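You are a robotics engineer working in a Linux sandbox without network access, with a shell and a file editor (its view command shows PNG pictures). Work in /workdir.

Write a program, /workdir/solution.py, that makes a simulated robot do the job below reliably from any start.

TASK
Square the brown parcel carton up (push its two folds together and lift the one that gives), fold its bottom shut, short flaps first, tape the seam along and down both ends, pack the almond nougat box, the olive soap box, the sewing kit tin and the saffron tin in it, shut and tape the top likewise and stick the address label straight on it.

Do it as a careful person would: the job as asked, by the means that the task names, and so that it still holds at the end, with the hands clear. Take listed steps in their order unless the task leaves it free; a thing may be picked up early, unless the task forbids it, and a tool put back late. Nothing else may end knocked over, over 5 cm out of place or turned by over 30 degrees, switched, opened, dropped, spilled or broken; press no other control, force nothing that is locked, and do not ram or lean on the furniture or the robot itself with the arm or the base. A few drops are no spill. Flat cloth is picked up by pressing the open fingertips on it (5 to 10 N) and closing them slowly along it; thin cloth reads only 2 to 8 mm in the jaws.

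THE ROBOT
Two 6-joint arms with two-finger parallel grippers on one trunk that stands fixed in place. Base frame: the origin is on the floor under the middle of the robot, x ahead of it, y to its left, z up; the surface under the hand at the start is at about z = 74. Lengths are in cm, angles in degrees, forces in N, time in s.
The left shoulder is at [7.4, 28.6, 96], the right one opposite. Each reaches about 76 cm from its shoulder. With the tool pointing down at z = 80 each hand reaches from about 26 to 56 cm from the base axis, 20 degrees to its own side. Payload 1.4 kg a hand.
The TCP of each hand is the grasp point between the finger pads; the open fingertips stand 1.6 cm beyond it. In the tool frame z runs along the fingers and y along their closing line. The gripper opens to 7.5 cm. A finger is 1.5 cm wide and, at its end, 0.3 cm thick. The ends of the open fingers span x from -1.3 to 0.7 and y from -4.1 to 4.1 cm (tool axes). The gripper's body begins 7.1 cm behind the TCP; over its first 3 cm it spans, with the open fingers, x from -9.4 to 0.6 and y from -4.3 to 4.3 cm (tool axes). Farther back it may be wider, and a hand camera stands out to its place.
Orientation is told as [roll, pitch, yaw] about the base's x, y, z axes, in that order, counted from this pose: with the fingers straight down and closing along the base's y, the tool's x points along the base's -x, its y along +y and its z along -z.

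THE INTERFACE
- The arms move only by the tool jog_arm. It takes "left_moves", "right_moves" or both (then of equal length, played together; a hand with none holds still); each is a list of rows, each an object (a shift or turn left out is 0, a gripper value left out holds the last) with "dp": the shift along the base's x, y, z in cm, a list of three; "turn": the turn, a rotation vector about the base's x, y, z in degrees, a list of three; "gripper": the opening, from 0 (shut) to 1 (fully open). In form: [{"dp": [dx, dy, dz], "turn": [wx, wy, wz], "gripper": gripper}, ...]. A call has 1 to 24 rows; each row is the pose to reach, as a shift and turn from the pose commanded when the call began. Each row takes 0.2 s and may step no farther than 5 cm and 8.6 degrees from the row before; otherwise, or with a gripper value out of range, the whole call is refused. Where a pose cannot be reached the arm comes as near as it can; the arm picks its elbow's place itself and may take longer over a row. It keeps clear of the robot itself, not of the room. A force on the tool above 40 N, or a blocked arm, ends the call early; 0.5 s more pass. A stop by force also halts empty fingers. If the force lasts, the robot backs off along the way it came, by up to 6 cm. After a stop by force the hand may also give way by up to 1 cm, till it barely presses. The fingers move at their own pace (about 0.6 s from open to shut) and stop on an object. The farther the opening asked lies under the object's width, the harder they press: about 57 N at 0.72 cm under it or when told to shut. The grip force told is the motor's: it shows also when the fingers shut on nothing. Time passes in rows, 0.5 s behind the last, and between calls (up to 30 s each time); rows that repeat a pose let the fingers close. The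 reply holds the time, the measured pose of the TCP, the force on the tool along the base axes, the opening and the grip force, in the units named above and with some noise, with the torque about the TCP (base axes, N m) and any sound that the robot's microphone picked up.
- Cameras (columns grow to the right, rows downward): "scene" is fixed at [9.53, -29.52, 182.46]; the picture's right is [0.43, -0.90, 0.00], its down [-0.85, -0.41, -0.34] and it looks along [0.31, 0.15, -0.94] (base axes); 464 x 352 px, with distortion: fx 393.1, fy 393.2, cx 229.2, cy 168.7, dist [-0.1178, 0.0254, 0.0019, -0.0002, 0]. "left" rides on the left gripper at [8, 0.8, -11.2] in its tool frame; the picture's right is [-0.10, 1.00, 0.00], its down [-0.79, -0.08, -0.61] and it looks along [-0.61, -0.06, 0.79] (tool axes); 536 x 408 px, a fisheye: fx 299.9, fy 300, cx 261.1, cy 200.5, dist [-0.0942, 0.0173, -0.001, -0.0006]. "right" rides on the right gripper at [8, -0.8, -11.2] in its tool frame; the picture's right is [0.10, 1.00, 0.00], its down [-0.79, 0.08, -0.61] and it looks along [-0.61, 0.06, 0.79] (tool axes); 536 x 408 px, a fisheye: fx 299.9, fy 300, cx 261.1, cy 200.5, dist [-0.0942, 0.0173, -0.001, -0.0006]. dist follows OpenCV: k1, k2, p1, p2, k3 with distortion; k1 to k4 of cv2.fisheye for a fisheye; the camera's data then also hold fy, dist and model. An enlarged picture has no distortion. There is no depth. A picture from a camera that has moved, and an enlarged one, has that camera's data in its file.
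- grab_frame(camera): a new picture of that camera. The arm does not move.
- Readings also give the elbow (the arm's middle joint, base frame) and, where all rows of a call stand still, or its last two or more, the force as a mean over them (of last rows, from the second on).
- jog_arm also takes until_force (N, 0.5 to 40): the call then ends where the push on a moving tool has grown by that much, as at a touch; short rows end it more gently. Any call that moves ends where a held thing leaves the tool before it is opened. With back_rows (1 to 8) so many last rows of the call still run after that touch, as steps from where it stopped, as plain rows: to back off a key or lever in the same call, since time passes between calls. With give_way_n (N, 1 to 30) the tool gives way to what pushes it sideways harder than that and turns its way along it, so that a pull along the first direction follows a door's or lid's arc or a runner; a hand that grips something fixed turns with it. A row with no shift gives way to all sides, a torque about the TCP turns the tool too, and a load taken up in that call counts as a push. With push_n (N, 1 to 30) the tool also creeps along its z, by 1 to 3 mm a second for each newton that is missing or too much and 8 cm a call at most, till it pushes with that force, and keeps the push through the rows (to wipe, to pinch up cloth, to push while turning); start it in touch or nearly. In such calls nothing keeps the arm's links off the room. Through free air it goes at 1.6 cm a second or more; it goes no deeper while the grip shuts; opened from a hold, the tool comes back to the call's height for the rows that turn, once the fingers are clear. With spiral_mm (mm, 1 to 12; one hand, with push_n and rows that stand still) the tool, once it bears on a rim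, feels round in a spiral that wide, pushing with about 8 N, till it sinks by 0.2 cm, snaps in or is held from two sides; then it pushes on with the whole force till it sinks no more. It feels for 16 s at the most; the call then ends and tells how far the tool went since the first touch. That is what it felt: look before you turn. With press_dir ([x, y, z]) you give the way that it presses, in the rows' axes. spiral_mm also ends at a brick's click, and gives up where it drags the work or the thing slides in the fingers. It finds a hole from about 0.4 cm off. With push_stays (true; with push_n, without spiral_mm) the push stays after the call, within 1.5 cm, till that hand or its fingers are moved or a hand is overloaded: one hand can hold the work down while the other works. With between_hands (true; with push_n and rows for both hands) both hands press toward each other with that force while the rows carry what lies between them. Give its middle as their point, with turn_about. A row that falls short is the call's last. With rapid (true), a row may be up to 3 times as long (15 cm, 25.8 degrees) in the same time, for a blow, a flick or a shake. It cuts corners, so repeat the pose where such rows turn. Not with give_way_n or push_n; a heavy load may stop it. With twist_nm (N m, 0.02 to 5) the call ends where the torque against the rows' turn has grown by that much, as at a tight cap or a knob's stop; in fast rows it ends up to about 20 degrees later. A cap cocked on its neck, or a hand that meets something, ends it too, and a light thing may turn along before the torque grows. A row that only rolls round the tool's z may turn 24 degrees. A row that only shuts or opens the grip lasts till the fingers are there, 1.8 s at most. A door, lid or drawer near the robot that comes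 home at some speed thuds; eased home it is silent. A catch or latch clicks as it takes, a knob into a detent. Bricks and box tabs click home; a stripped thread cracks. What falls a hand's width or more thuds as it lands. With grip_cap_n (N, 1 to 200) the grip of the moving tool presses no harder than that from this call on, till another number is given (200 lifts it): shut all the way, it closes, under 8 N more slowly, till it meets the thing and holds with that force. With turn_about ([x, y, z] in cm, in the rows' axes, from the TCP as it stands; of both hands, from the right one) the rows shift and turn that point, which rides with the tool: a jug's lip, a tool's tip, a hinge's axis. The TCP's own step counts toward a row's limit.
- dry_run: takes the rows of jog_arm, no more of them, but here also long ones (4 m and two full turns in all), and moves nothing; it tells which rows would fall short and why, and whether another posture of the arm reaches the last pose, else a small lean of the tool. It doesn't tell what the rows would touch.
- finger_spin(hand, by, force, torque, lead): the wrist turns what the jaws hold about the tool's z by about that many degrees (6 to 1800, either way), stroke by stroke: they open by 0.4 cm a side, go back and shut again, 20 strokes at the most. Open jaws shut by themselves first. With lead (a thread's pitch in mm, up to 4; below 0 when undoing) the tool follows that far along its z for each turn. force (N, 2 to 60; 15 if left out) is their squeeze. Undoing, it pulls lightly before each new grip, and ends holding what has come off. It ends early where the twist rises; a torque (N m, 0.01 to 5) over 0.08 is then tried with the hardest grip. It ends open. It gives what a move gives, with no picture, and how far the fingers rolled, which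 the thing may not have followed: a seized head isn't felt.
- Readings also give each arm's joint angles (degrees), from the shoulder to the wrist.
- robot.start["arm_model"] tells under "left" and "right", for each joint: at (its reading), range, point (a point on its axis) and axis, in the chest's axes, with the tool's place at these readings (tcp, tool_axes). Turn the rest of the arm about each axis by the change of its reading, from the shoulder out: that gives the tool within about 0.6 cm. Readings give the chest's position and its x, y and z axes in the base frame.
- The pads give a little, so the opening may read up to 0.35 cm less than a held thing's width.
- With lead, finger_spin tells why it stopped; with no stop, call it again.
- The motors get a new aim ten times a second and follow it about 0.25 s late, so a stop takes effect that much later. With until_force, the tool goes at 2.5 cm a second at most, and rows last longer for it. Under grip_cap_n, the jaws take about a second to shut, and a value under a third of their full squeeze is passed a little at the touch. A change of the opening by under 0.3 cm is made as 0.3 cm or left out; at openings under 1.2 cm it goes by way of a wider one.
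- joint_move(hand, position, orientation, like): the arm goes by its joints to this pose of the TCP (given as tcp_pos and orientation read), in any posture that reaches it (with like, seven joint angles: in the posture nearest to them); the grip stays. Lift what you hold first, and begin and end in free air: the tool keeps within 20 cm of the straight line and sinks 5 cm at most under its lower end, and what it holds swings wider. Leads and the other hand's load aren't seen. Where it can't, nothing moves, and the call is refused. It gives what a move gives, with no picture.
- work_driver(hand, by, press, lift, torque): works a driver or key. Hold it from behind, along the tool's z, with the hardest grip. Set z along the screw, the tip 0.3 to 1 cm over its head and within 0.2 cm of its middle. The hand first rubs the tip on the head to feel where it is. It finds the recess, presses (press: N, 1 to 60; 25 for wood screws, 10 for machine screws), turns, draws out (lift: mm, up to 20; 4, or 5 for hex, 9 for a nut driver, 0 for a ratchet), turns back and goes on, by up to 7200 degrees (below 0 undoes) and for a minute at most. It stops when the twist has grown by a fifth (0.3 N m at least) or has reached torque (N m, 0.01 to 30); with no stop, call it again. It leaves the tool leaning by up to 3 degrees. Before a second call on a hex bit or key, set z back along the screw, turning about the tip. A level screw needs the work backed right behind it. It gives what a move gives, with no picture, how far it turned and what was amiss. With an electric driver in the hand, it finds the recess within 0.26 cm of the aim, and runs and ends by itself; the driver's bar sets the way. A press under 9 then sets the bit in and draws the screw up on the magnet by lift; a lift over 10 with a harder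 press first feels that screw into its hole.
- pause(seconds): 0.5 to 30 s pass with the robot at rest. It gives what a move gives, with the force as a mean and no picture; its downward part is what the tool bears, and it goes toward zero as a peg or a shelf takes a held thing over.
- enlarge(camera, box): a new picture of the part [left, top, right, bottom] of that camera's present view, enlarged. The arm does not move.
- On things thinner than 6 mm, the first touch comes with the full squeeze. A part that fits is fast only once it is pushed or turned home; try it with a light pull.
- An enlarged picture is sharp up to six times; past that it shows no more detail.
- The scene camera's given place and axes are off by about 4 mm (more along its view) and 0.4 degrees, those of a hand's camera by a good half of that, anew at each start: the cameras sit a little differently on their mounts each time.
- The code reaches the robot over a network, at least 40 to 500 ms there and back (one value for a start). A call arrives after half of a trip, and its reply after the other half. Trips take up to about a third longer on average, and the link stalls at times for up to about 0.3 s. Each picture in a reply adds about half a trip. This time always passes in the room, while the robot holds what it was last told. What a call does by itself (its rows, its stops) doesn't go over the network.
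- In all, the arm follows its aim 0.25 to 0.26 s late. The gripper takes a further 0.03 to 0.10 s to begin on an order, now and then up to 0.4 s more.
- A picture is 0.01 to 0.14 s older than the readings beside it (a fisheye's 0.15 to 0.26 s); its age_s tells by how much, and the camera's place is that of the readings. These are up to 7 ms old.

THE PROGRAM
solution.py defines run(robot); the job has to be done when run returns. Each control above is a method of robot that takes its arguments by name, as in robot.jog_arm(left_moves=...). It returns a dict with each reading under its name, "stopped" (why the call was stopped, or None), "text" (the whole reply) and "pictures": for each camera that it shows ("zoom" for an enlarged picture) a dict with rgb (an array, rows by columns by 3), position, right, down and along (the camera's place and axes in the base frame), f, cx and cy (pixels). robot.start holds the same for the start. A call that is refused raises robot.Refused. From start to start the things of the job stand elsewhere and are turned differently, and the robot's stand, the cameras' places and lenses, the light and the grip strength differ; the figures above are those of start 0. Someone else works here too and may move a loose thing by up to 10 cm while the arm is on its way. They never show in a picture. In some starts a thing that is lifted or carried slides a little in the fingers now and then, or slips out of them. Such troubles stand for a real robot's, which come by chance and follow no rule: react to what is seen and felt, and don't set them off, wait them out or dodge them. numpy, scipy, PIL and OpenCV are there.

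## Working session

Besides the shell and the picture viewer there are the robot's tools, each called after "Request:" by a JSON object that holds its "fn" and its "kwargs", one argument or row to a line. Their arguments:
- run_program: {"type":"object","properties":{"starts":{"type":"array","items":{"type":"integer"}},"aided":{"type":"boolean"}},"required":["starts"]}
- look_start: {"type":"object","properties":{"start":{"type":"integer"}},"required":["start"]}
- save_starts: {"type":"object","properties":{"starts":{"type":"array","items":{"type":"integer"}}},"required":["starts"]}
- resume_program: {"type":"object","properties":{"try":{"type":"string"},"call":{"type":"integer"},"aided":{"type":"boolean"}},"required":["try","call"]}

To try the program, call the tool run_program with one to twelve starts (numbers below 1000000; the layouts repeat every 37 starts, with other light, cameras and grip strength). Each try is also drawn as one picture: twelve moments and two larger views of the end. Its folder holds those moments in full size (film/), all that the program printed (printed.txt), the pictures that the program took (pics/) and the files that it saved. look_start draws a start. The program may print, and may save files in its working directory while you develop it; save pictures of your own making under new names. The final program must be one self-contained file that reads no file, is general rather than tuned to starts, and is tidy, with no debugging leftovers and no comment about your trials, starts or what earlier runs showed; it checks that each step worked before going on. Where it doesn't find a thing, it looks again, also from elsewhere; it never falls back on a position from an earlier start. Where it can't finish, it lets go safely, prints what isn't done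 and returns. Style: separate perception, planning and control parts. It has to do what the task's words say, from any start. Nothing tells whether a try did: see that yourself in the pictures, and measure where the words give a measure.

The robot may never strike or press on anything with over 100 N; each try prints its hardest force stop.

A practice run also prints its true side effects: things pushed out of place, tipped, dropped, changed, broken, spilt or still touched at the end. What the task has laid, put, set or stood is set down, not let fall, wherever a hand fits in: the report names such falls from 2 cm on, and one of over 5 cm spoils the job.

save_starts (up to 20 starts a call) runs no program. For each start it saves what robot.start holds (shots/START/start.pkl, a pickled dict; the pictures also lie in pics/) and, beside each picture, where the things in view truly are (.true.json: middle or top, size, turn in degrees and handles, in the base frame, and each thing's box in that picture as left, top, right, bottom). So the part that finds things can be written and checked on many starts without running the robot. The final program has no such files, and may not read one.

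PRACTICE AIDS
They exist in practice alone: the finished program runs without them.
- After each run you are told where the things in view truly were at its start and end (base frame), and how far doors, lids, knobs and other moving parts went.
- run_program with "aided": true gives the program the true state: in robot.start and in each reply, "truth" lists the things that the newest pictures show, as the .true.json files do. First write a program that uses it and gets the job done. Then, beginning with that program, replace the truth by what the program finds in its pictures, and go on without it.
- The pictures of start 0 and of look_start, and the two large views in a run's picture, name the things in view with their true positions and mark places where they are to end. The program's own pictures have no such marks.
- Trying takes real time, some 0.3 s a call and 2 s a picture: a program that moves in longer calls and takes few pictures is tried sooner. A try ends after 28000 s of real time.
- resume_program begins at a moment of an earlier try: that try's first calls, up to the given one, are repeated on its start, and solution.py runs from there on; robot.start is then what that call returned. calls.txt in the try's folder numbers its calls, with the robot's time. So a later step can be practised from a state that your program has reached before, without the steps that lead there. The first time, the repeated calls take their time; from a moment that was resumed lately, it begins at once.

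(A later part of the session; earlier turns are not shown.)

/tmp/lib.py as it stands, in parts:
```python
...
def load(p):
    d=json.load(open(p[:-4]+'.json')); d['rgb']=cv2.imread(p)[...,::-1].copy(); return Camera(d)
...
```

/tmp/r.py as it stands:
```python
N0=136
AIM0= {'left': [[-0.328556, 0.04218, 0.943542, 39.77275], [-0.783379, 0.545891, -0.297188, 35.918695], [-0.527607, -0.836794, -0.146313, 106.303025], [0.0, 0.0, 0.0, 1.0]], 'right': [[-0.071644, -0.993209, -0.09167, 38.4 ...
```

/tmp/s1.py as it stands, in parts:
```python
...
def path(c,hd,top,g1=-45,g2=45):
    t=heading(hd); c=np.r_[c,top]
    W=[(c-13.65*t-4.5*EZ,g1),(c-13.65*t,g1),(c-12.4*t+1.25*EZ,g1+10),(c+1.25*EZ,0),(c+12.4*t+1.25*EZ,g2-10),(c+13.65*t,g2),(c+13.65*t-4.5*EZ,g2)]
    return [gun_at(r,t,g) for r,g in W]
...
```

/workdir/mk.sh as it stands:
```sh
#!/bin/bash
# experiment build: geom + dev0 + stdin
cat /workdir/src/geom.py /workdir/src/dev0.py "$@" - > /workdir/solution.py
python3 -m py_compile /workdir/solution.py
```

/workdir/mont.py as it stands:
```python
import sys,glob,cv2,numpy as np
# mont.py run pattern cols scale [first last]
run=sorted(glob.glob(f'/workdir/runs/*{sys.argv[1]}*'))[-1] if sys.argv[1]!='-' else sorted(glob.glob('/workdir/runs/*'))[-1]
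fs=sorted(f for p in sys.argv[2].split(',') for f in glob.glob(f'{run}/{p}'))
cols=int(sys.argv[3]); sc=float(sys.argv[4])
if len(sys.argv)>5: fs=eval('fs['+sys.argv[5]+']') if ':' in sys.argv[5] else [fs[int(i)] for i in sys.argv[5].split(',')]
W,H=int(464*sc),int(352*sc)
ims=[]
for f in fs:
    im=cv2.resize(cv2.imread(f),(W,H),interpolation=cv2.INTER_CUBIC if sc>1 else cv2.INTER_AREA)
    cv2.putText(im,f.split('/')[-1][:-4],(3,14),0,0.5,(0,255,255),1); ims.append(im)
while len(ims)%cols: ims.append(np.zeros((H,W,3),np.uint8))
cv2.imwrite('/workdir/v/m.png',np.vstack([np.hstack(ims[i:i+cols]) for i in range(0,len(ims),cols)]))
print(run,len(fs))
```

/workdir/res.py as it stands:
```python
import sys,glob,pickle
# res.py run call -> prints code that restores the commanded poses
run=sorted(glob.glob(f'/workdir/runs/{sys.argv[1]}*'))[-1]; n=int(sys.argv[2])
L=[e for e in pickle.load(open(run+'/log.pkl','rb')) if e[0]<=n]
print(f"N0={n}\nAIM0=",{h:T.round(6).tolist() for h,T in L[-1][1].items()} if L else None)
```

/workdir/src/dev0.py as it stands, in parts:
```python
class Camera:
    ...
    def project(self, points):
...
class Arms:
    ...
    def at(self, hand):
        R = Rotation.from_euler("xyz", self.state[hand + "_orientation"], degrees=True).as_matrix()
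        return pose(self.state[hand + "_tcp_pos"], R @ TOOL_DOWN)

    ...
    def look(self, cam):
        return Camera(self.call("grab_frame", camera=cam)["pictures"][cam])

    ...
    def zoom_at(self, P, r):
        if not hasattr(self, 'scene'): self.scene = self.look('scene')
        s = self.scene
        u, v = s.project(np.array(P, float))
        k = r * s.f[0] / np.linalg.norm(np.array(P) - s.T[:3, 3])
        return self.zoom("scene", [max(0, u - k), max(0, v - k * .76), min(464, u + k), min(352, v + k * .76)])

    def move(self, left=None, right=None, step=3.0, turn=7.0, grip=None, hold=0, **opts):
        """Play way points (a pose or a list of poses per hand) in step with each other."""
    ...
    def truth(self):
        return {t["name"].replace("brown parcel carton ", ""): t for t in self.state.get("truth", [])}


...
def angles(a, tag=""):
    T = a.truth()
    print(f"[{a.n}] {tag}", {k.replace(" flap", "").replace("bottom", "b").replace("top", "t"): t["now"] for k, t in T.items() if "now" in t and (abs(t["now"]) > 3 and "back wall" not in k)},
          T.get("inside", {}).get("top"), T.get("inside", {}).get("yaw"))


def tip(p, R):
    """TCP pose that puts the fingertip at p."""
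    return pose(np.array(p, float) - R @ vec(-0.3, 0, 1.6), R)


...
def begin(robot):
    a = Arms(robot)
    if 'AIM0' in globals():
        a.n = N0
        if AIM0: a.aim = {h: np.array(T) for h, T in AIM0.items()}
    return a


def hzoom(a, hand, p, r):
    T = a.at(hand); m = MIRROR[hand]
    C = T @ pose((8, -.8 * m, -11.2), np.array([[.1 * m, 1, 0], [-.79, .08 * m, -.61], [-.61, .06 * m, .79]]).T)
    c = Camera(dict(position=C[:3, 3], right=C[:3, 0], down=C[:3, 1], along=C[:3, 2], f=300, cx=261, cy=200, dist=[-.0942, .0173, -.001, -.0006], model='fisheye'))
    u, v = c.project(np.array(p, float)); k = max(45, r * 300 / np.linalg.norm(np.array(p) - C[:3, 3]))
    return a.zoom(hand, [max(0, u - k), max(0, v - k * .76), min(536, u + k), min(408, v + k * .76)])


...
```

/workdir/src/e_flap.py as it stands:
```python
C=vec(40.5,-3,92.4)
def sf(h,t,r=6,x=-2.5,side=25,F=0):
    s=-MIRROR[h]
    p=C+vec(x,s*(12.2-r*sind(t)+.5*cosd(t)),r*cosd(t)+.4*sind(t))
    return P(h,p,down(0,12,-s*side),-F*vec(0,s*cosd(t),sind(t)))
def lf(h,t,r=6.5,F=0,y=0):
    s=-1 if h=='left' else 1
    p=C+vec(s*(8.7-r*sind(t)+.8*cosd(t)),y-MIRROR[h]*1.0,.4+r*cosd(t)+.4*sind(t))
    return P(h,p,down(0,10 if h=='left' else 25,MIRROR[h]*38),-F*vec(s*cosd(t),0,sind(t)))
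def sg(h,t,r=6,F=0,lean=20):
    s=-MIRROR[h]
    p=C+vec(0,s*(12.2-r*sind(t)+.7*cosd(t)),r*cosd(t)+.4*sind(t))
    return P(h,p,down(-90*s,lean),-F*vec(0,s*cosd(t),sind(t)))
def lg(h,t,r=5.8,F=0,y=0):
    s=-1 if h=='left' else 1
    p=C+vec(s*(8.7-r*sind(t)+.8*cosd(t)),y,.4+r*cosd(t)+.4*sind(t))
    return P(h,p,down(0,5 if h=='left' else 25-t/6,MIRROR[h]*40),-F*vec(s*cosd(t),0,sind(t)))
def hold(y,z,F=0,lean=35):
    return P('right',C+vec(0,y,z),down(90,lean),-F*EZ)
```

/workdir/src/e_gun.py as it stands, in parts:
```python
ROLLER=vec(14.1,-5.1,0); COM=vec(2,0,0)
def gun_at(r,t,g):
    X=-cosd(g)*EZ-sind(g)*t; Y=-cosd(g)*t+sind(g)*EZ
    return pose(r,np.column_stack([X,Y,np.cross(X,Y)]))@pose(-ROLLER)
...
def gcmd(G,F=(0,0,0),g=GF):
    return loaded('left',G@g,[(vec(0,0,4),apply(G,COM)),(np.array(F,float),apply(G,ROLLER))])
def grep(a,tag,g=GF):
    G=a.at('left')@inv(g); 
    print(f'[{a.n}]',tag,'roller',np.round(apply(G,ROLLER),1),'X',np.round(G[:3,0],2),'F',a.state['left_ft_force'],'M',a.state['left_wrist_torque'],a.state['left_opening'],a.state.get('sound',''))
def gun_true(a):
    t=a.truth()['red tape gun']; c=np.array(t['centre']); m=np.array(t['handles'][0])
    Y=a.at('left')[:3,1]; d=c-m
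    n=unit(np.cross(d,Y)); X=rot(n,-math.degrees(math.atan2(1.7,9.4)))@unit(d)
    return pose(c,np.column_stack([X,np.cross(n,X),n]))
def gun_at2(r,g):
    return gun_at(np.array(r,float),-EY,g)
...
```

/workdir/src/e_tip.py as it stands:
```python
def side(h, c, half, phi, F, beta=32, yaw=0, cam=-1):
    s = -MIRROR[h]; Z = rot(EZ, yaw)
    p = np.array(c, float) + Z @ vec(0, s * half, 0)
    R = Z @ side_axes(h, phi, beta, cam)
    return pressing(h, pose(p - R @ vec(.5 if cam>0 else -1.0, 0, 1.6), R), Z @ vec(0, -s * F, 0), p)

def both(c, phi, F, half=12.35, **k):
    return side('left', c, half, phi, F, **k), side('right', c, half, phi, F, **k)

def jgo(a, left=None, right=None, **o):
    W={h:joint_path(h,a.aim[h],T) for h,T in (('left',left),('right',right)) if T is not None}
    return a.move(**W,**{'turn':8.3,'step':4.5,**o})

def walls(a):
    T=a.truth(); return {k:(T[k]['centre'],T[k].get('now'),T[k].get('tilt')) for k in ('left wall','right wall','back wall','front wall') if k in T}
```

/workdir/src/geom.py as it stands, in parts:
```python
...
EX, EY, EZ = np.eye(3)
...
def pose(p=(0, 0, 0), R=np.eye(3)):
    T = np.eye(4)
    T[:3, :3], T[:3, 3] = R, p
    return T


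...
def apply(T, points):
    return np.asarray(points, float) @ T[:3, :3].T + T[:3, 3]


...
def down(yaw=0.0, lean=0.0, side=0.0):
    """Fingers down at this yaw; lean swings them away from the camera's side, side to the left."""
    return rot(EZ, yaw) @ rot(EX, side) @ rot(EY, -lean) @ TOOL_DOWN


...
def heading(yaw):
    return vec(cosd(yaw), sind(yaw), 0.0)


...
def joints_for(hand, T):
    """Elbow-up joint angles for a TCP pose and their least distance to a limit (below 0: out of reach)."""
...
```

View /workdir/v/m.png

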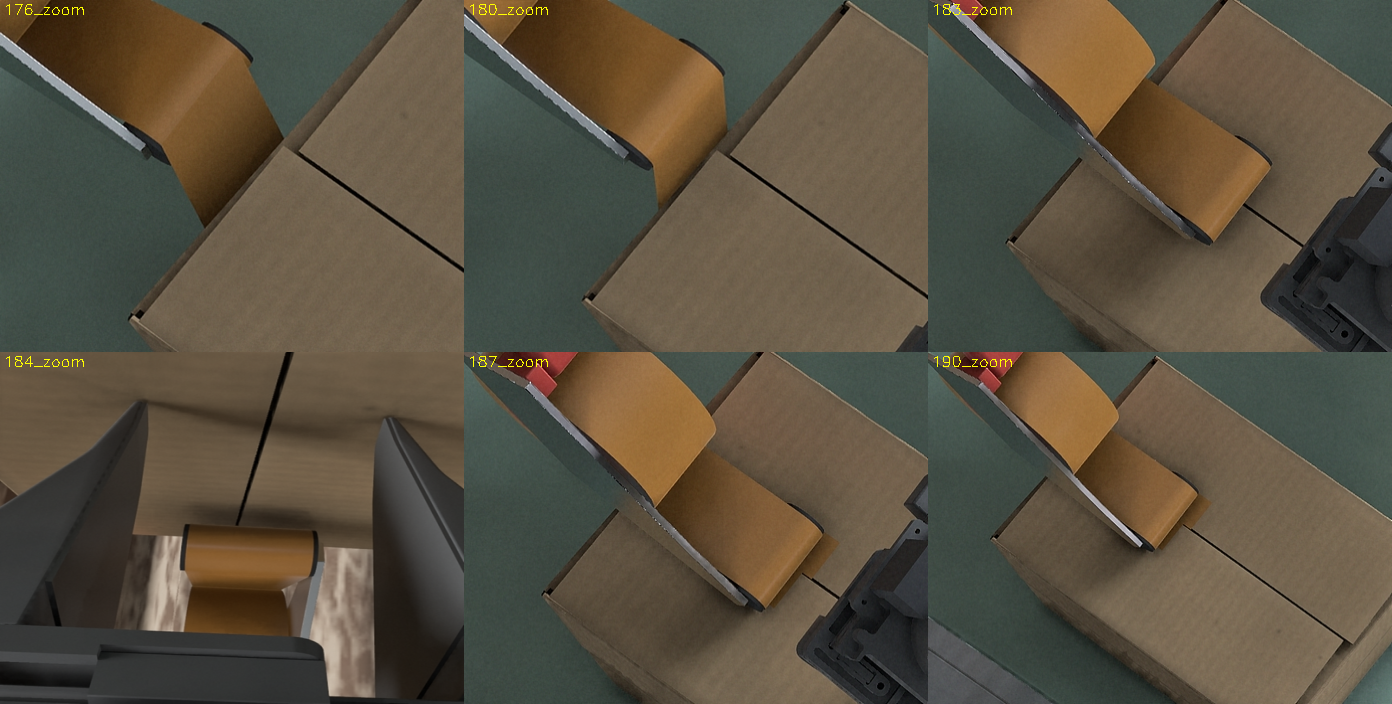

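```bash
cd /workdir; python3 res.py 064 150 > /tmp/r.py; ./mk.sh /tmp/r.py src/e_tip.py src/e_flap.py src/e_gun.py <<'E'
def run(robot):
    a=begin(robot); g=g57
    def st(tag):
        a.look('scene'); 
        try: G=gun_true(a); print('  true roller',np.round(apply(G,ROLLER),1),np.round(G[:3,0],2),a.truth()['inside']['top'])
        except KeyError: pass
        grep(a,tag,g); angles(a)
    cmd=lambda r,ga,F=(0,0,0): gcmd(gun_at2(r,ga),F,g)
    a.aim['right']=a.at('right')
    jgo(a,None,pose((30,-42,98),down(45,35)))
    a.move(left=[cmd((40.1,-7,94.15),-20,(0,0,-5))],step=1,hold=2); st('mid'); a.zoom_at((40,0,93),16); hzoom(a,'right',(40.5,-8,93),12)
    a.move(left=[cmd((40.0,-14,94.15),-15,(0,0,-5))],step=1,hold=2); st('end'); a.zoom_at((40,-3,93),18); hzoom(a,'right',(40.5,-14,92),12)
E
```

```text
(no output)
```

Request:
{"fn": "resume_program", "kwargs": {
  "try": "064_start7",
  "call": 150,
  "aided": true
}}

```text
start 7: the program ran to its end; ended at 362 s after 10 calls; force stops 0; side effects: parcel gun is still touched; picture: runs/065_start7/film.png
truly, at the start (base frame, cm): brown parcel carton middle [46.0, 4.5, 74.2], turned -90.0 degrees; almond nougat box middle [60.4, -43.7, 75.3], turned -1.0 degrees; brown parcel carton inside top [41.5, 4.5, 82.8], turned -90.0 degrees; olive soap box middle [39.0, -31.2, 75.7], turned -88.0 degrees; sewing kit tin middle [51.2, -30.5, 75.2], turned -71.0 degrees; saffron tin middle [36.4, -46.7, 75.2], turned -98.0 degrees; address label middle [50.5, 42.5, 81.5], turned -90.0 degrees; drawer front panel middle [38.3, -70.0, 77.6], turned -90.0 degrees; softener insert middle [42.5, -53.6, 75.9], turned -87.0 degrees; label feeder middle [53.1, 42.5, 77.7], turned -90.0 degrees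; liquid detergent gate middle [55.0, -54.0, 76.8], turned -85.0 degrees; red tape gun middle [49.4, 26.5, 76.9], turned 0.0 degrees; soap drawer body middle [54.6, -70.0, 76.4], turned -90.0 degrees; bleach insert middle [41.5, -85.9, 75.9], turned -94.0 degrees; brown parcel carton left bottom flap middle [37.0, 8.0, 74.9], turned to 0.0 degrees (shut 90.0, open 0.0); brown parcel carton left wall middle [46.0, 8.0, 74.9], turned to 2.0 degrees (shut 90.0, open 0.0)
truly, at the end (base frame, cm): brown parcel carton middle [31.7, -2.9, 87.6], turned -92.0 degrees; almond nougat box middle [60.4, -43.7, 75.3], turned -1.0 degrees; olive soap box middle [39.0, -31.2, 75.7], turned -88.0 degrees; sewing kit tin middle [51.2, -30.5, 75.2], turned -71.0 degrees; saffron tin middle [36.4, -46.7, 75.2], turned -98.0 degrees; address label middle [50.5, 42.5, 81.5], turned -90.0 degrees; red tape gun middle [40.8, -3.8, 106.7], turned -87.0 degrees; brown parcel carton front bottom flap middle [36.0, -3.1, 92.7], turned to 90.5 degrees (shut 90.0, open 0.0); brown parcel carton back bottom flap middle [44.7, -4.1, 92.7], turned to 90.2 degrees (shut 90.0, open 0.0); brown parcel carton left bottom flap middle [40.5, 4.4, 91.7], turned to 98.7 degrees (shut 90.0, open 0.0); brown parcel carton right bottom flap middle [40.2, -11.5, 91.6], turned to 99.6 degrees (shut 90.0, open 0.0); softener insert middle [42.5, -53.6, 75.9], turned -87.0 degrees; brown parcel carton right wall middle [39.9, -15.7, 87.6], turned to 87.7 degrees (shut 90.0, open 0.0); brown parcel carton back wall middle [49.0, -4.2, 87.6], turned to 92.3 degrees (shut 90.0, open 0.0); brown parcel carton left wall middle [40.9, 8.6, 87.6], turned to 87.7 degrees (shut 90.0, open 0.0); brown parcel carton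 right top flap middle [39.8, -15.7, 78.7], turned to -0.1 degrees (shut 90.0, open 0.0)
truly, parts that move: brown parcel carton left bottom flap turns from 90 (shut) to 0 (open) degrees: 0 at the start, 0 to 98.8 on the way, 98.7 at the end; brown parcel carton left wall turns from 90 (shut) to 0 (open) degrees: 2 at the start, 2 to 87.7 on the way, 87.7 at the end; brown parcel carton right bottom flap turns from 90 (shut) to 0 (open) degrees: 99.6 at the start, 99.6 to 99.6 on the way, 99.6 at the end; brown parcel carton right wall turns from 90 (shut) to 0 (open) degrees: 88 at the start, 87.7 to 88 on the way, 87.7 at the end; brown parcel carton back bottom flap turns from 90 (shut) to 0 (open) degrees: 90.5 at the start, 90.2 to 90.5 on the way, 90.2 at the end; brown parcel carton front bottom flap turns from 90 (shut) to 0 (open) degrees: 90.5 at the start, 90.5 to 90.5 on the way, 90.5 at the end; brown parcel carton back wall turns from 90 (shut) to 0 (open) degrees: 92 at the start, 92 to 92.3 on the way, 92.3 at the end; brown parcel carton right top flap turns from 90 (shut) to 0 (open) degrees: -0.1 at the start, -0.1 to -0.1 on the way, -0.1 at the end
  true roller [40.9 -5.  94. ] [ 0.02 -0.31 -0.95] [40.4, -3.2, 92.1]
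[153] mid roller [40.3 -6.5 94.1] X [ 0.01 -0.34 -0.94] F [-0.1, 1.0, -0.8] M [-0.43, -0.09, -0.03] 2.19 
[153]  {'left b': 98.8, 'front b': 90.5, 'back b': 90.2, 'left wall': 87.7, 'right wall': 87.7, 'right b': 99.6} [40.4, -3.2, 92.1] -92.0
  true roller [ 41.  -11.9  94.1] [ 0.01 -0.22 -0.98] [40.4, -3.2, 92.1]
[158] end roller [ 40.3 -13.3  94.1] X [ 0.   -0.25 -0.97] F [0.4, 2.5, -0.3] M [-0.34, -0.05, -0.01] 2.19 
[158]  {'front b': 90.5, 'back b': 90.2, 'left b': 98.7, 'right b': 99.6, 'right wall': 87.7, 'left wall': 87.7} [40.4, -3.2, 92.1] -92.0
```

```bash
cd /workdir; python3 mont.py - 'pics/*zoom.png' 2 1.2 -4:
```

```text
/workdir/runs/065_start7 4
```

View /workdir/v/m.png

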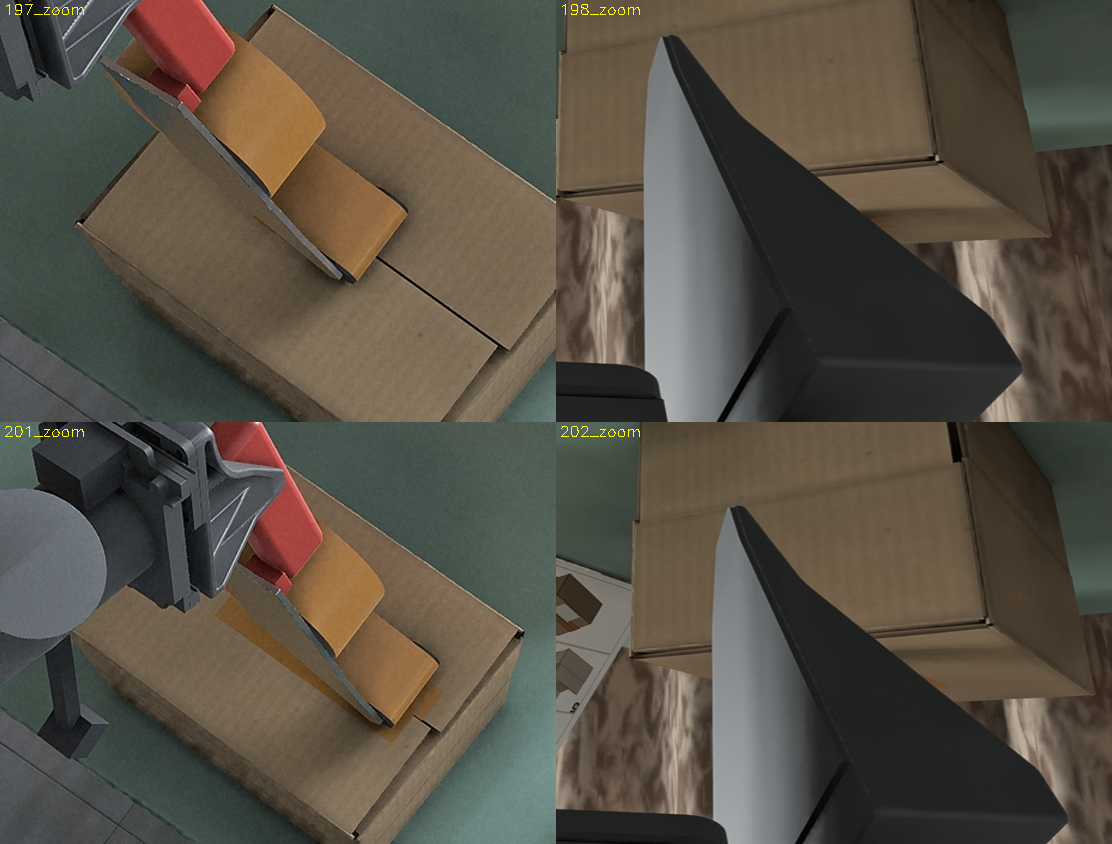

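```bash
cd /workdir; cat > /tmp/s2.py <<'E'
exec(open('/workdir/src/geom.py').read()); exec(open('/workdir/src/e_gun.py').read())
np.set_printoptions(suppress=True,linewidth=200)
for y in (-10,-5,0,5,10):
  for r,ga in (((40.5,y,94),20),((40.5,y,94),45),((40.5,y,88),45),((40.5,y,88),60)):
    q,m=joints_for('left',gun_at2(r,ga)@g57); print(r,ga,np.round(q),round(m,1))
E
python3 /tmp/s2.py
```

```text
(40.5, -10, 94) 20 [ 68.  49.  14.  76. 155.  31.] -50.7
(40.5, -10, 94) 45 [ 73.  61.  14.  88. 164.  31.] -111.8
(40.5, -10, 88) 45 [ 73.  66.  14.  83. 164.  31.] -95.6
(40.5, -10, 88) 60 [ 74.  73.  14.  94. 169.  35.] -131.1
(40.5, -5, 94) 20 [ 66.  46.  14.  76. 153.  28.] -27.7
(40.5, -5, 94) 45 [ 71.  59.  14.  85. 164.  26.] -83.6
(40.5, -5, 88) 45 [ 71.  64.  14.  81. 164.  26.] -66.3
(40.5, -5, 88) 60 [ 73.  72.  14.  90. 169.  29.] -99.3
(40.5, 0, 94) 20 [ 63.  43.  14.  76. 151.  23.] -6.0
(40.5, 0, 94) 45 [ 70.  57.  14.  83. 163.  21.] -55.8
(40.5, 0, 88) 45 [ 70.  62.  14.  78. 163.  21.] -37.3
(40.5, 0, 88) 60 [ 72.  70.  14.  85. 169.  23.] -67.3
(40.5, 5, 94) 20 [ 59.  22.  48.  58. 149.  19.] 14.0
(40.5, 5, 94) 45 [ 68.  54.  14.  80. 162.  15.] -28.6
(40.5, 5, 88) 45 [ 68.  59.  14.  75. 162.  15.] -8.8
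(40.5, 5, 88) 60 [ 70.  69.  14.  79. 168.  15.] -35.2
(40.5, 10, 94) 20 [ 55.   9.  66.  49. 145.  14.] 32.2
(40.5, 10, 94) 45 [ 65.  51.  14.  77. 161.   9.] -2.4
(40.5, 10, 88) 45 [ 65.  37.  54.  51. 161.   9.] 17.2
(40.5, 10, 88) 60 [ 68.  67.  14.  73. 167.   7.] -3.2
```

```bash
cd /workdir; ls runs/065_start7/film; python3 -c "
import cv2
im=cv2.imread('runs/065_start7/film.png'); print(im.shape)"; cat /tmp/lib.py
```

```text
00_341s.png
01_341s.png
02_358s.png
03_358s.png
04_358s.png
05_358s.png
06_358s.png
07_361s.png
08_361s.png
09_361s.png
10_362s.png
11_362s.png
(1000, 1280, 3)
exec(open('/workdir/src/geom.py').read()); exec(open('/workdir/src/dev0.py').read())
import json,glob,pickle
def load(p):
    d=json.load(open(p[:-4]+'.json')); d['rgb']=cv2.imread(p)[...,::-1].copy(); return Camera(d)
def ortho(c,z,x0,x1,y0,y1,s=20):
    # picture with x up, y left
    X,Y=np.meshgrid(np.arange(x1,x0,-1/s),np.arange(y1,y0,-1/s),indexing='ij')
    uv=c.project(np.stack([X,Y,X*0+z],-1)).astype(np.float32)
    im=cv2.remap(c.rgb,uv[...,0],uv[...,1],cv2.INTER_CUBIC)[...,::-1].copy()
    for x in range(int(x0)+1,int(x1)+1):
        r=int((x1-x)*s); 
        if x%2==0: cv2.line(im,(0,r),(im.shape[1],r),(0,255,255) if x%10==0 else (120,120,120),1); cv2.putText(im,str(x),(0,r),0,.4,(0,255,255))
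    for y in range(int(y0)+1,int(y1)+1):
        r=int((y1-y)*s)
        if y%2==0: cv2.line(im,(r,0),(r,im.shape[0]),(0,255,255) if y%10==0 else (120,120,120),1); cv2.putText(im,str(y),(r,10),0,.4,(0,255,255))
    return im
```

View /workdir/runs/065_start7/film.png

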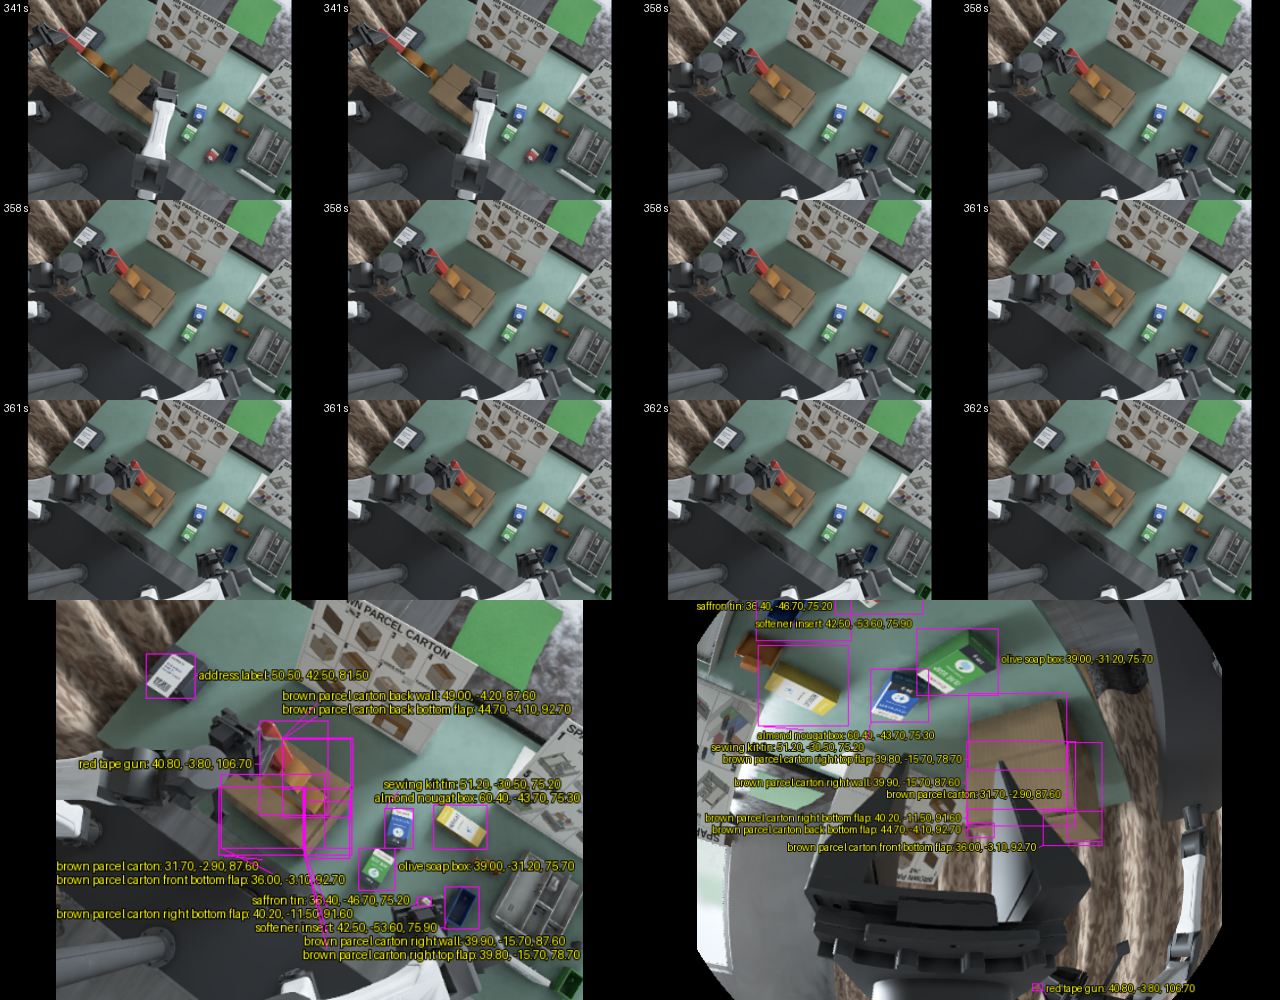

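```bash
cd /workdir; python3 - <<'E'
exec(open('/tmp/lib.py').read())
ims=[]
for s in (7,4,13,14,22,24,17,3,36,29,16,5):
    c=load(f'shots/{s}/pics/000_scene.png'); k=3.6
    X,Y=np.meshgrid(np.arange(95,10,-1/k),np.arange(65,-60,-1/k),indexing='ij')
    uv=c.project(np.stack([X,Y,X*0+74],-1)).astype(np.float32)
    im=cv2.remap(c.rgb,uv[...,0],uv[...,1],cv2.INTER_CUBIC)[...,::-1].copy()
    for x in range(20,91,10): r=int((95-x)*k); cv2.line(im,(0,r),(im.shape[1],r),(0,255,255),1); cv2.putText(im,str(x),(0,r),0,.35,(0,255,255))
    for y in range(-60,61,20): r=int((65-y)*k); cv2.line(im,(r,0),(r,im.shape[0]),(0,255,255),1); cv2.putText(im,str(y),(r,10),0,.35,(0,255,255))
    cv2.putText(im,str(s),(20,290),0,.8,(0,0,255),2); ims.append(im)
cv2.imwrite('v/m.png',np.vstack([np.hstack(ims[i:i+3]) for i in range(0,12,3)]))
E
```

```text
(no output)
```

View /workdir/v/m.png

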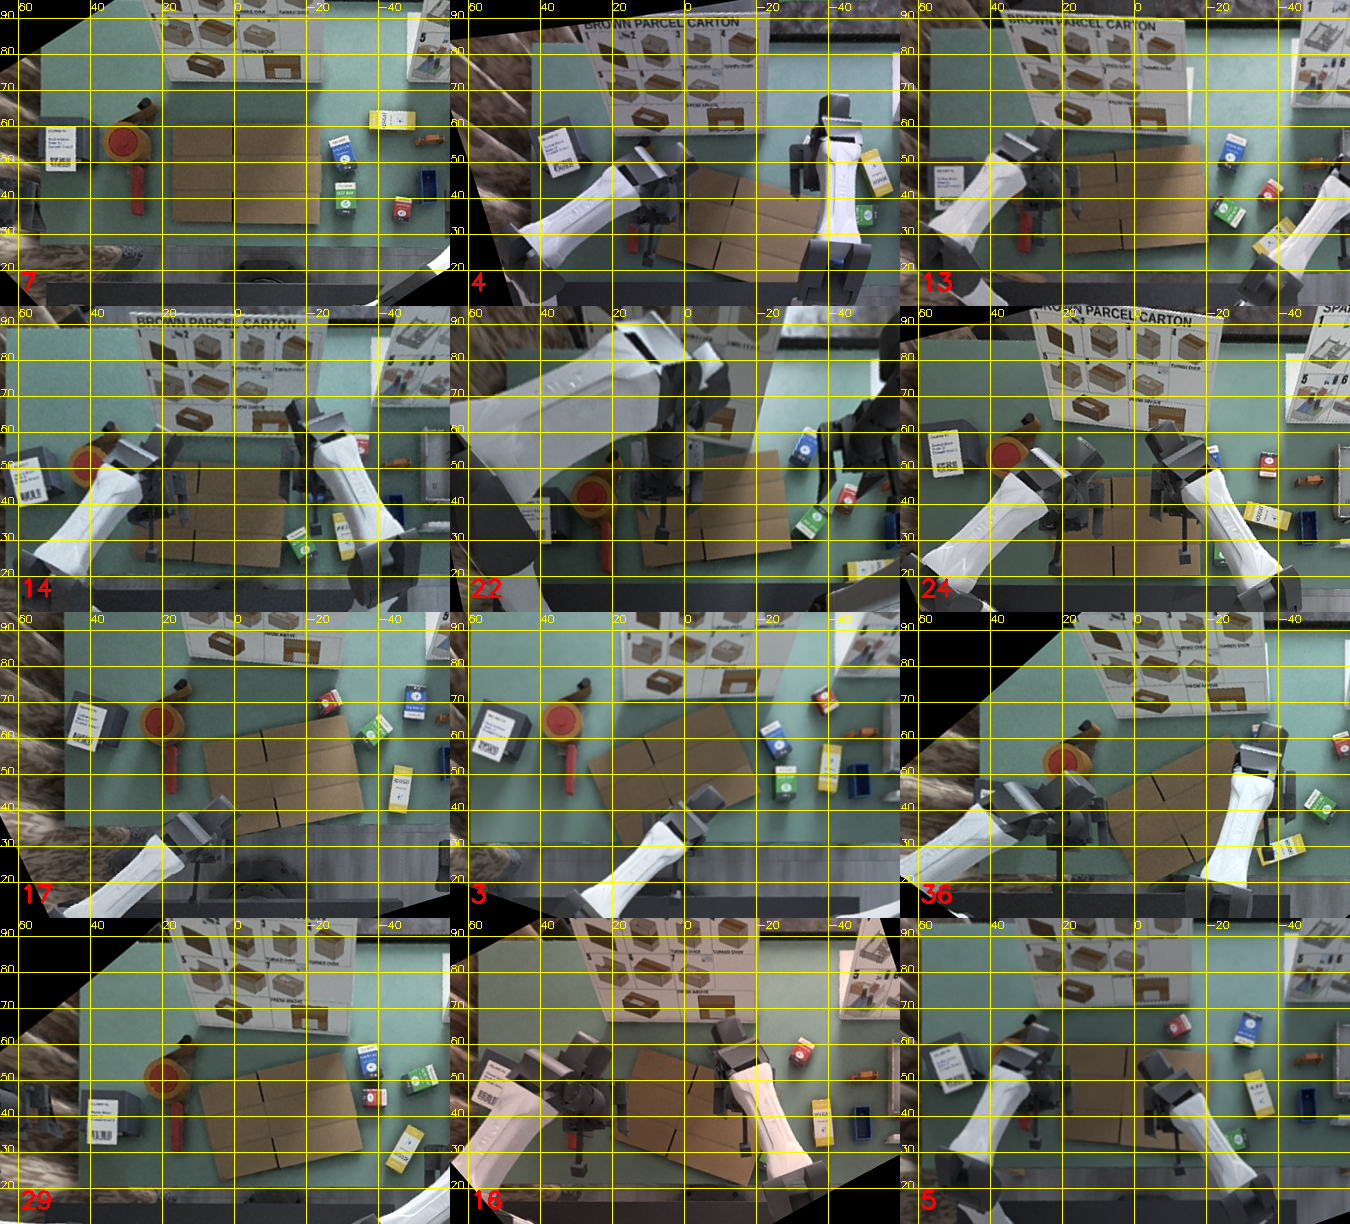

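```bash
cd /workdir
python3 res.py 065 160 > /tmp/r.py; ./mk.sh /tmp/r.py src/e_tip.py src/e_flap.py src/e_gun.py <<'E'
def run(robot):
    a=begin(robot); g=g57
    def st(tag):
        a.look('scene'); 
        try: G=gun_true(a); print('  true roller',np.round(apply(G,ROLLER),1),np.round(G[:3,0],2),a.truth()['inside']['top'])
        except KeyError: pass
        grep(a,tag,g); angles(a)
    cmd=lambda r,ga,F=(0,0,0): gcmd(gun_at2(r,ga),F,g)
    for r in ((40,-13,97),(40,-13,100),(40,-8,102),(40,0,102),(40,12,100)):
        a.move(left=cmd(r,-25),step=2,hold=1); print(r,a.state['text'][:0], a.state.get('sound'), [k for k in a.state if 'sound' in k or 'heard' in k]); a.zoom_at((40,-8,95),16)
    st('away')
    R=down(30,15,0)
    jgo(a,None,tip((53,-14,97),R),grip={'right':0})
    a.move(right=[tip((52,-14,89),R)],hold=1)
    a.move(right=[tip((45,-12.5,89),R),tip((39,-9,89),R)],step=1.5,hold=1); st('pushed'); a.zoom_at((38,0,93),22)
E
```

```text
(no output)
```

Request:
{"fn": "resume_program", "kwargs": {
  "try": "065_start7",
  "call": 160,
  "aided": true
}}

```text
start 7: the program ran to its end; ended at 378 s after 17 calls; force stops 0; side effects: parcel gun is still touched; parcel back is still touched; picture: runs/066_start7/film.png
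truly, at the start (base frame, cm): brown parcel carton middle [46.0, 4.5, 74.2], turned -90.0 degrees; almond nougat box middle [60.4, -43.7, 75.3], turned -1.0 degrees; brown parcel carton inside top [41.5, 4.5, 82.8], turned -90.0 degrees; olive soap box middle [39.0, -31.2, 75.7], turned -88.0 degrees; sewing kit tin middle [51.2, -30.5, 75.2], turned -71.0 degrees; saffron tin middle [36.4, -46.7, 75.2], turned -98.0 degrees; address label middle [50.5, 42.5, 81.5], turned -90.0 degrees; drawer front panel middle [38.3, -70.0, 77.6], turned -90.0 degrees; softener insert middle [42.5, -53.6, 75.9], turned -87.0 degrees; label feeder middle [53.1, 42.5, 77.7], turned -90.0 degrees; liquid detergent gate middle [55.0, -54.0, 76.8], turned -85.0 degrees; red tape gun middle [49.4, 26.5, 76.9], turned 0.0 degrees; soap drawer body middle [54.6, -70.0, 76.4], turned -90.0 degrees; bleach insert middle [41.5, -85.9, 75.9], turned -94.0 degrees; brown parcel carton left bottom flap middle [37.0, 8.0, 74.9], turned to 0.0 degrees (shut 90.0, open 0.0); brown parcel carton left wall middle [46.0, 8.0, 74.9], turned to 2.0 degrees (shut 90.0, open 0.0)
truly, at the end (base frame, cm): brown parcel carton middle [26.3, 6.6, 87.6], turned -112.0 degrees; almond nougat box middle [60.4, -43.7, 75.3], turned -1.0 degrees; brown parcel carton inside top [34.4, 3.3, 92.1], turned -112.0 degrees; olive soap box middle [39.0, -31.2, 75.7], turned -88.0 degrees; sewing kit tin middle [51.2, -30.5, 75.2], turned -71.0 degrees; saffron tin middle [36.4, -46.7, 75.2], turned -98.0 degrees; address label middle [50.5, 42.5, 81.5], turned -90.0 degrees; brown parcel carton right wall middle [29.7, -8.3, 87.6], turned to 87.7 degrees (shut 90.0, open 0.0); brown parcel carton right bottom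 flap middle [31.4, -4.4, 91.6], turned to 99.6 degrees (shut 90.0, open 0.0); brown parcel carton back wall middle [42.2, -0.6, 87.6], turned to 92.3 degrees (shut 90.0, open 0.0); red tape gun middle [40.0, 22.9, 110.5], turned -92.0 degrees; brown parcel carton back bottom flap middle [38.2, 1.0, 92.7], turned to 90.2 degrees (shut 90.0, open 0.0); brown parcel carton right top flap middle [29.6, -8.3, 78.7], turned to -0.1 degrees (shut 90.0, open 0.0); brown parcel carton back top flap middle [42.1, -0.6, 78.3], turned to 0.4 degrees (shut 90.0, open 0.0); brown parcel carton front bottom flap middle [30.3, 4.9, 92.7], turned to 90.4 degrees (shut 90.0, open 0.0); brown parcel carton left bottom flap middle [37.1, 10.4, 91.7], turned to 98.7 degrees (shut 90.0, open 0.0)
truly, parts that move: brown parcel carton left bottom flap turns from 90 (shut) to 0 (open) degrees: 0 at the start, 0 to 98.8 on the way, 98.7 at the end; brown parcel carton left wall turns from 90 (shut) to 0 (open) degrees: 2 at the start, 2 to 87.7 on the way, 87.7 at the end; brown parcel carton right wall turns from 90 (shut) to 0 (open) degrees: 87.7 at the start, 87.7 to 87.7 on the way, 87.7 at the end; brown parcel carton right bottom flap turns from 90 (shut) to 0 (open) degrees: 99.6 at the start, 99.6 to 99.6 on the way, 99.6 at the end; brown parcel carton back bottom flap turns from 90 (shut) to 0 (open) degrees: 90.3 at the start, 90.2 to 90.3 on the way, 90.2 at the end; brown parcel carton right top flap turns from 90 (shut) to 0 (open) degrees: -0.1 at the start, -0.1 to -0.1 on the way, -0.1 at the end; brown parcel carton front bottom flap turns from 90 (shut) to 0 (open) degrees: 90.5 at the start, 90.4 to 90.5 on the way, 90.4 at the end; brown parcel carton back wall turns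 from 90 (shut) to 0 (open) degrees: 92.3 at the start, 92.3 to 92.3 on the way, 92.3 at the end
(40, -13, 97)  None []
(40, -13, 100)  None []
(40, -8, 102)  None ['heard']
(40, 0, 102)  None ['heard']
(40, 12, 100)  None ['heard']
  true roller [ 39.9  12.1 100.1] [-0.01 -0.44 -0.9 ] [40.4, -3.2, 92.1]
[172] away roller [40.  11.8 99.9] X [-0.   -0.43 -0.9 ] F [1.2, -1.1, -2.3] M [0.12, 0.07, 0.04] 2.19 
[172]  {'right wall': 87.7, 'right b': 99.6, 'left b': 98.7, 'left wall': 87.7} [40.4, -3.2, 92.1] -92.0
  !! out of reach right -4.7 [ 19.  59.  14.  92.  87. -11.]
  true roller [ 39.9  12.1 100.1] [-0.01 -0.44 -0.9 ] [34.4, 3.3, 92.1]
[176] pushed roller [40.  11.8 99.9] X [-0.   -0.43 -0.9 ] F [1.3, -1.1, -1.3] M [0.16, 0.02, 0.07] 2.19 
[176]  {'right wall': 87.7, 'right b': 99.6, 'back b': 90.2, 'front b': 90.4, 'left b': 98.7} [34.4, 3.3, 92.1] -112.0
```

```bash
cd /workdir; python3 mont.py - 'pics/*zoom.png' 3 1 -6:
```

```text
/workdir/runs/066_start7 6
```

View /workdir/v/m.png

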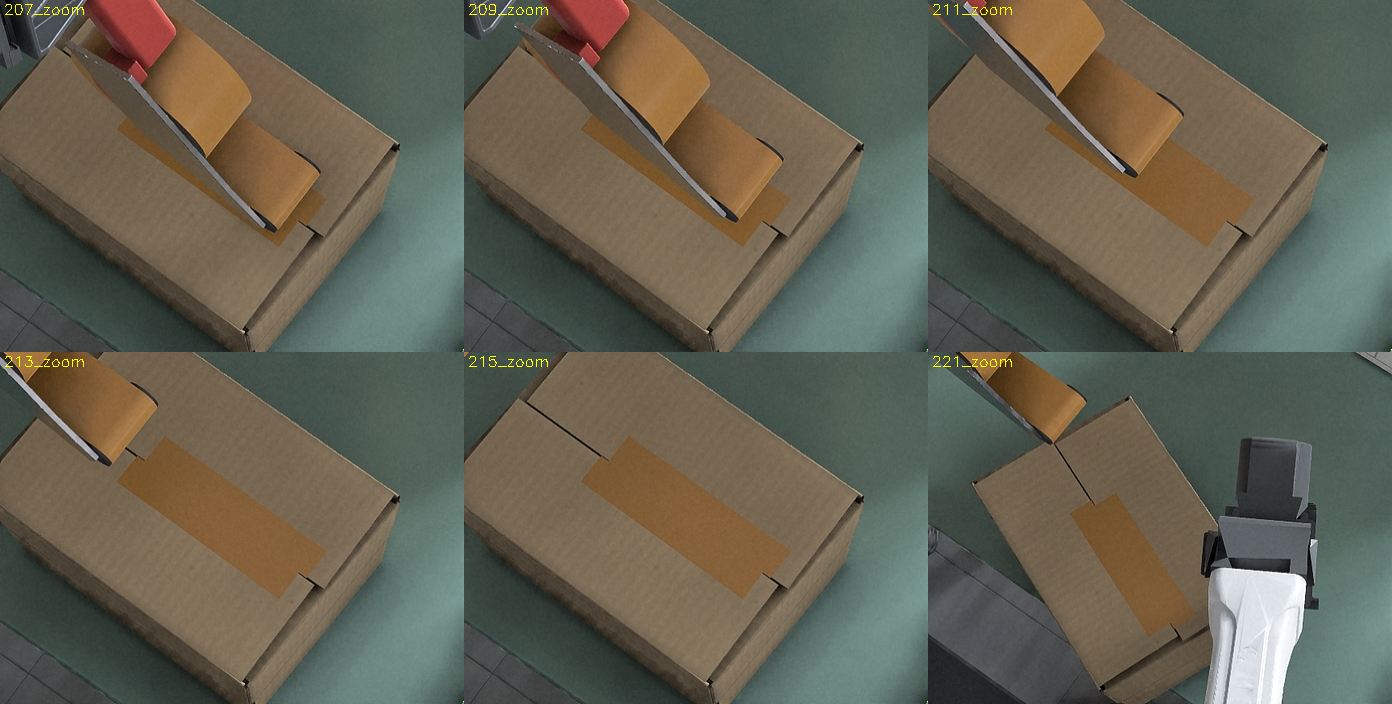

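```bash
cd /workdir; cat > /tmp/s2.py <<'E'
exec(open('/workdir/src/geom.py').read()); exec(open('/workdir/src/e_gun.py').read())
np.set_printoptions(suppress=True,linewidth=200)
for hd,c in ((-112,(34.4,3.3)),(-125,(34,5)),(-135,(36,3))):
  t=heading(hd); c=np.r_[c,92.9]
  for s,z,ga in ((9,1.25,10),(12.4,1.25,35),(13.65,0,45),(13.65,-5,45),(13.65,-5,55)):
    q,m=joints_for('left',gun_at(c+s*t+z*EZ,t,ga)@g57); print(hd,s,z,ga,np.round(q),round(m,1))
E
python3 /tmp/s2.py
```

```text
-112 9 1.25 10 [ 71.   5.  69.  44. 137.  18.] 35.8
-112 12.4 1.25 35 [ 86.  49.  14.  74. 157.  14.] -21.3
-112 13.65 0 45 [ 89.  57.  14.  75. 162.  14.] -39.7
-112 13.65 -5 45 [ 89.  61.  14.  71. 162.  14.] -24.1
-112 13.65 -5 55 [ 91.  67.  14.  73. 166.  12.] -42.2
-125 9 1.25 10 [ 69.  -8.  85.  37. 124.   9.] 50.5
-125 12.4 1.25 35 [ 92.  23.  56.  49. 151.   3.] 21.0
-125 13.65 0 45 [ 96.  37.  43.  53. 158.   1.] 10.2
-125 13.65 -5 45 [ 96.  33.  63.  39. 158.   1.] 20.0
-125 13.65 -5 55 [ 99.  45.  50.  43. 163.  -3.] 14.8
-135 9 1.25 10 [ 64. -10.  86.  34. 109.   3.] 54.1
-135 12.4 1.25 35 [ 92.  12.  73.  35. 143.  -6.] 34.6
-135 13.65 0 45 [ 98.  22.  70.  32. 152. -11.] 26.1
-135 13.65 -5 45 [ 98.  21.  83.  20. 152. -11.] 26.1
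-135 13.65 -5 55 [102.  30.  78.  17. 158. -17.] 20.0
```

```bash
cd /workdir; python3 res.py 066 177 > /tmp/r.py; ./mk.sh /tmp/r.py src/e_tip.py src/e_flap.py src/e_gun.py <<'E'
def run(robot):
    a=begin(robot); g=g57
    def st(tag):
        a.look('scene'); 
        try: G=gun_true(a); print('  true roller',np.round(apply(G,ROLLER),1),np.round(G[:3,0],2))
        except KeyError: pass
        grep(a,tag,g); angles(a); print(a.state.pop('heard',''))
    cmd=lambda r,ga,F=(0,0,0): gcmd(gun_at2(r,ga),F,g)
    R=down(40,25,0)
    a.move(left=cmd((48,22,100),-45),right=[tip((42,-10,90),R),tip((40,-10,98),R),tip((25,11,98),R),tip((25.5,13,90),R)],hold=1)
    a.move(right=[tip((35.5,11,90),R)],step=1.5,hold=1)
    a.move(right=[tip((33,11.5,91),R),tip((32,10,99),R),tip((40,-22,97),down(10,25))]); st('pushed'); a.zoom_at((38,0,93),22)
    T=a.truth(); print({k:t['centre'] for k,t in T.items() if 'wall' in k or 'flap' in k})
E
```

```text
(no output)
```

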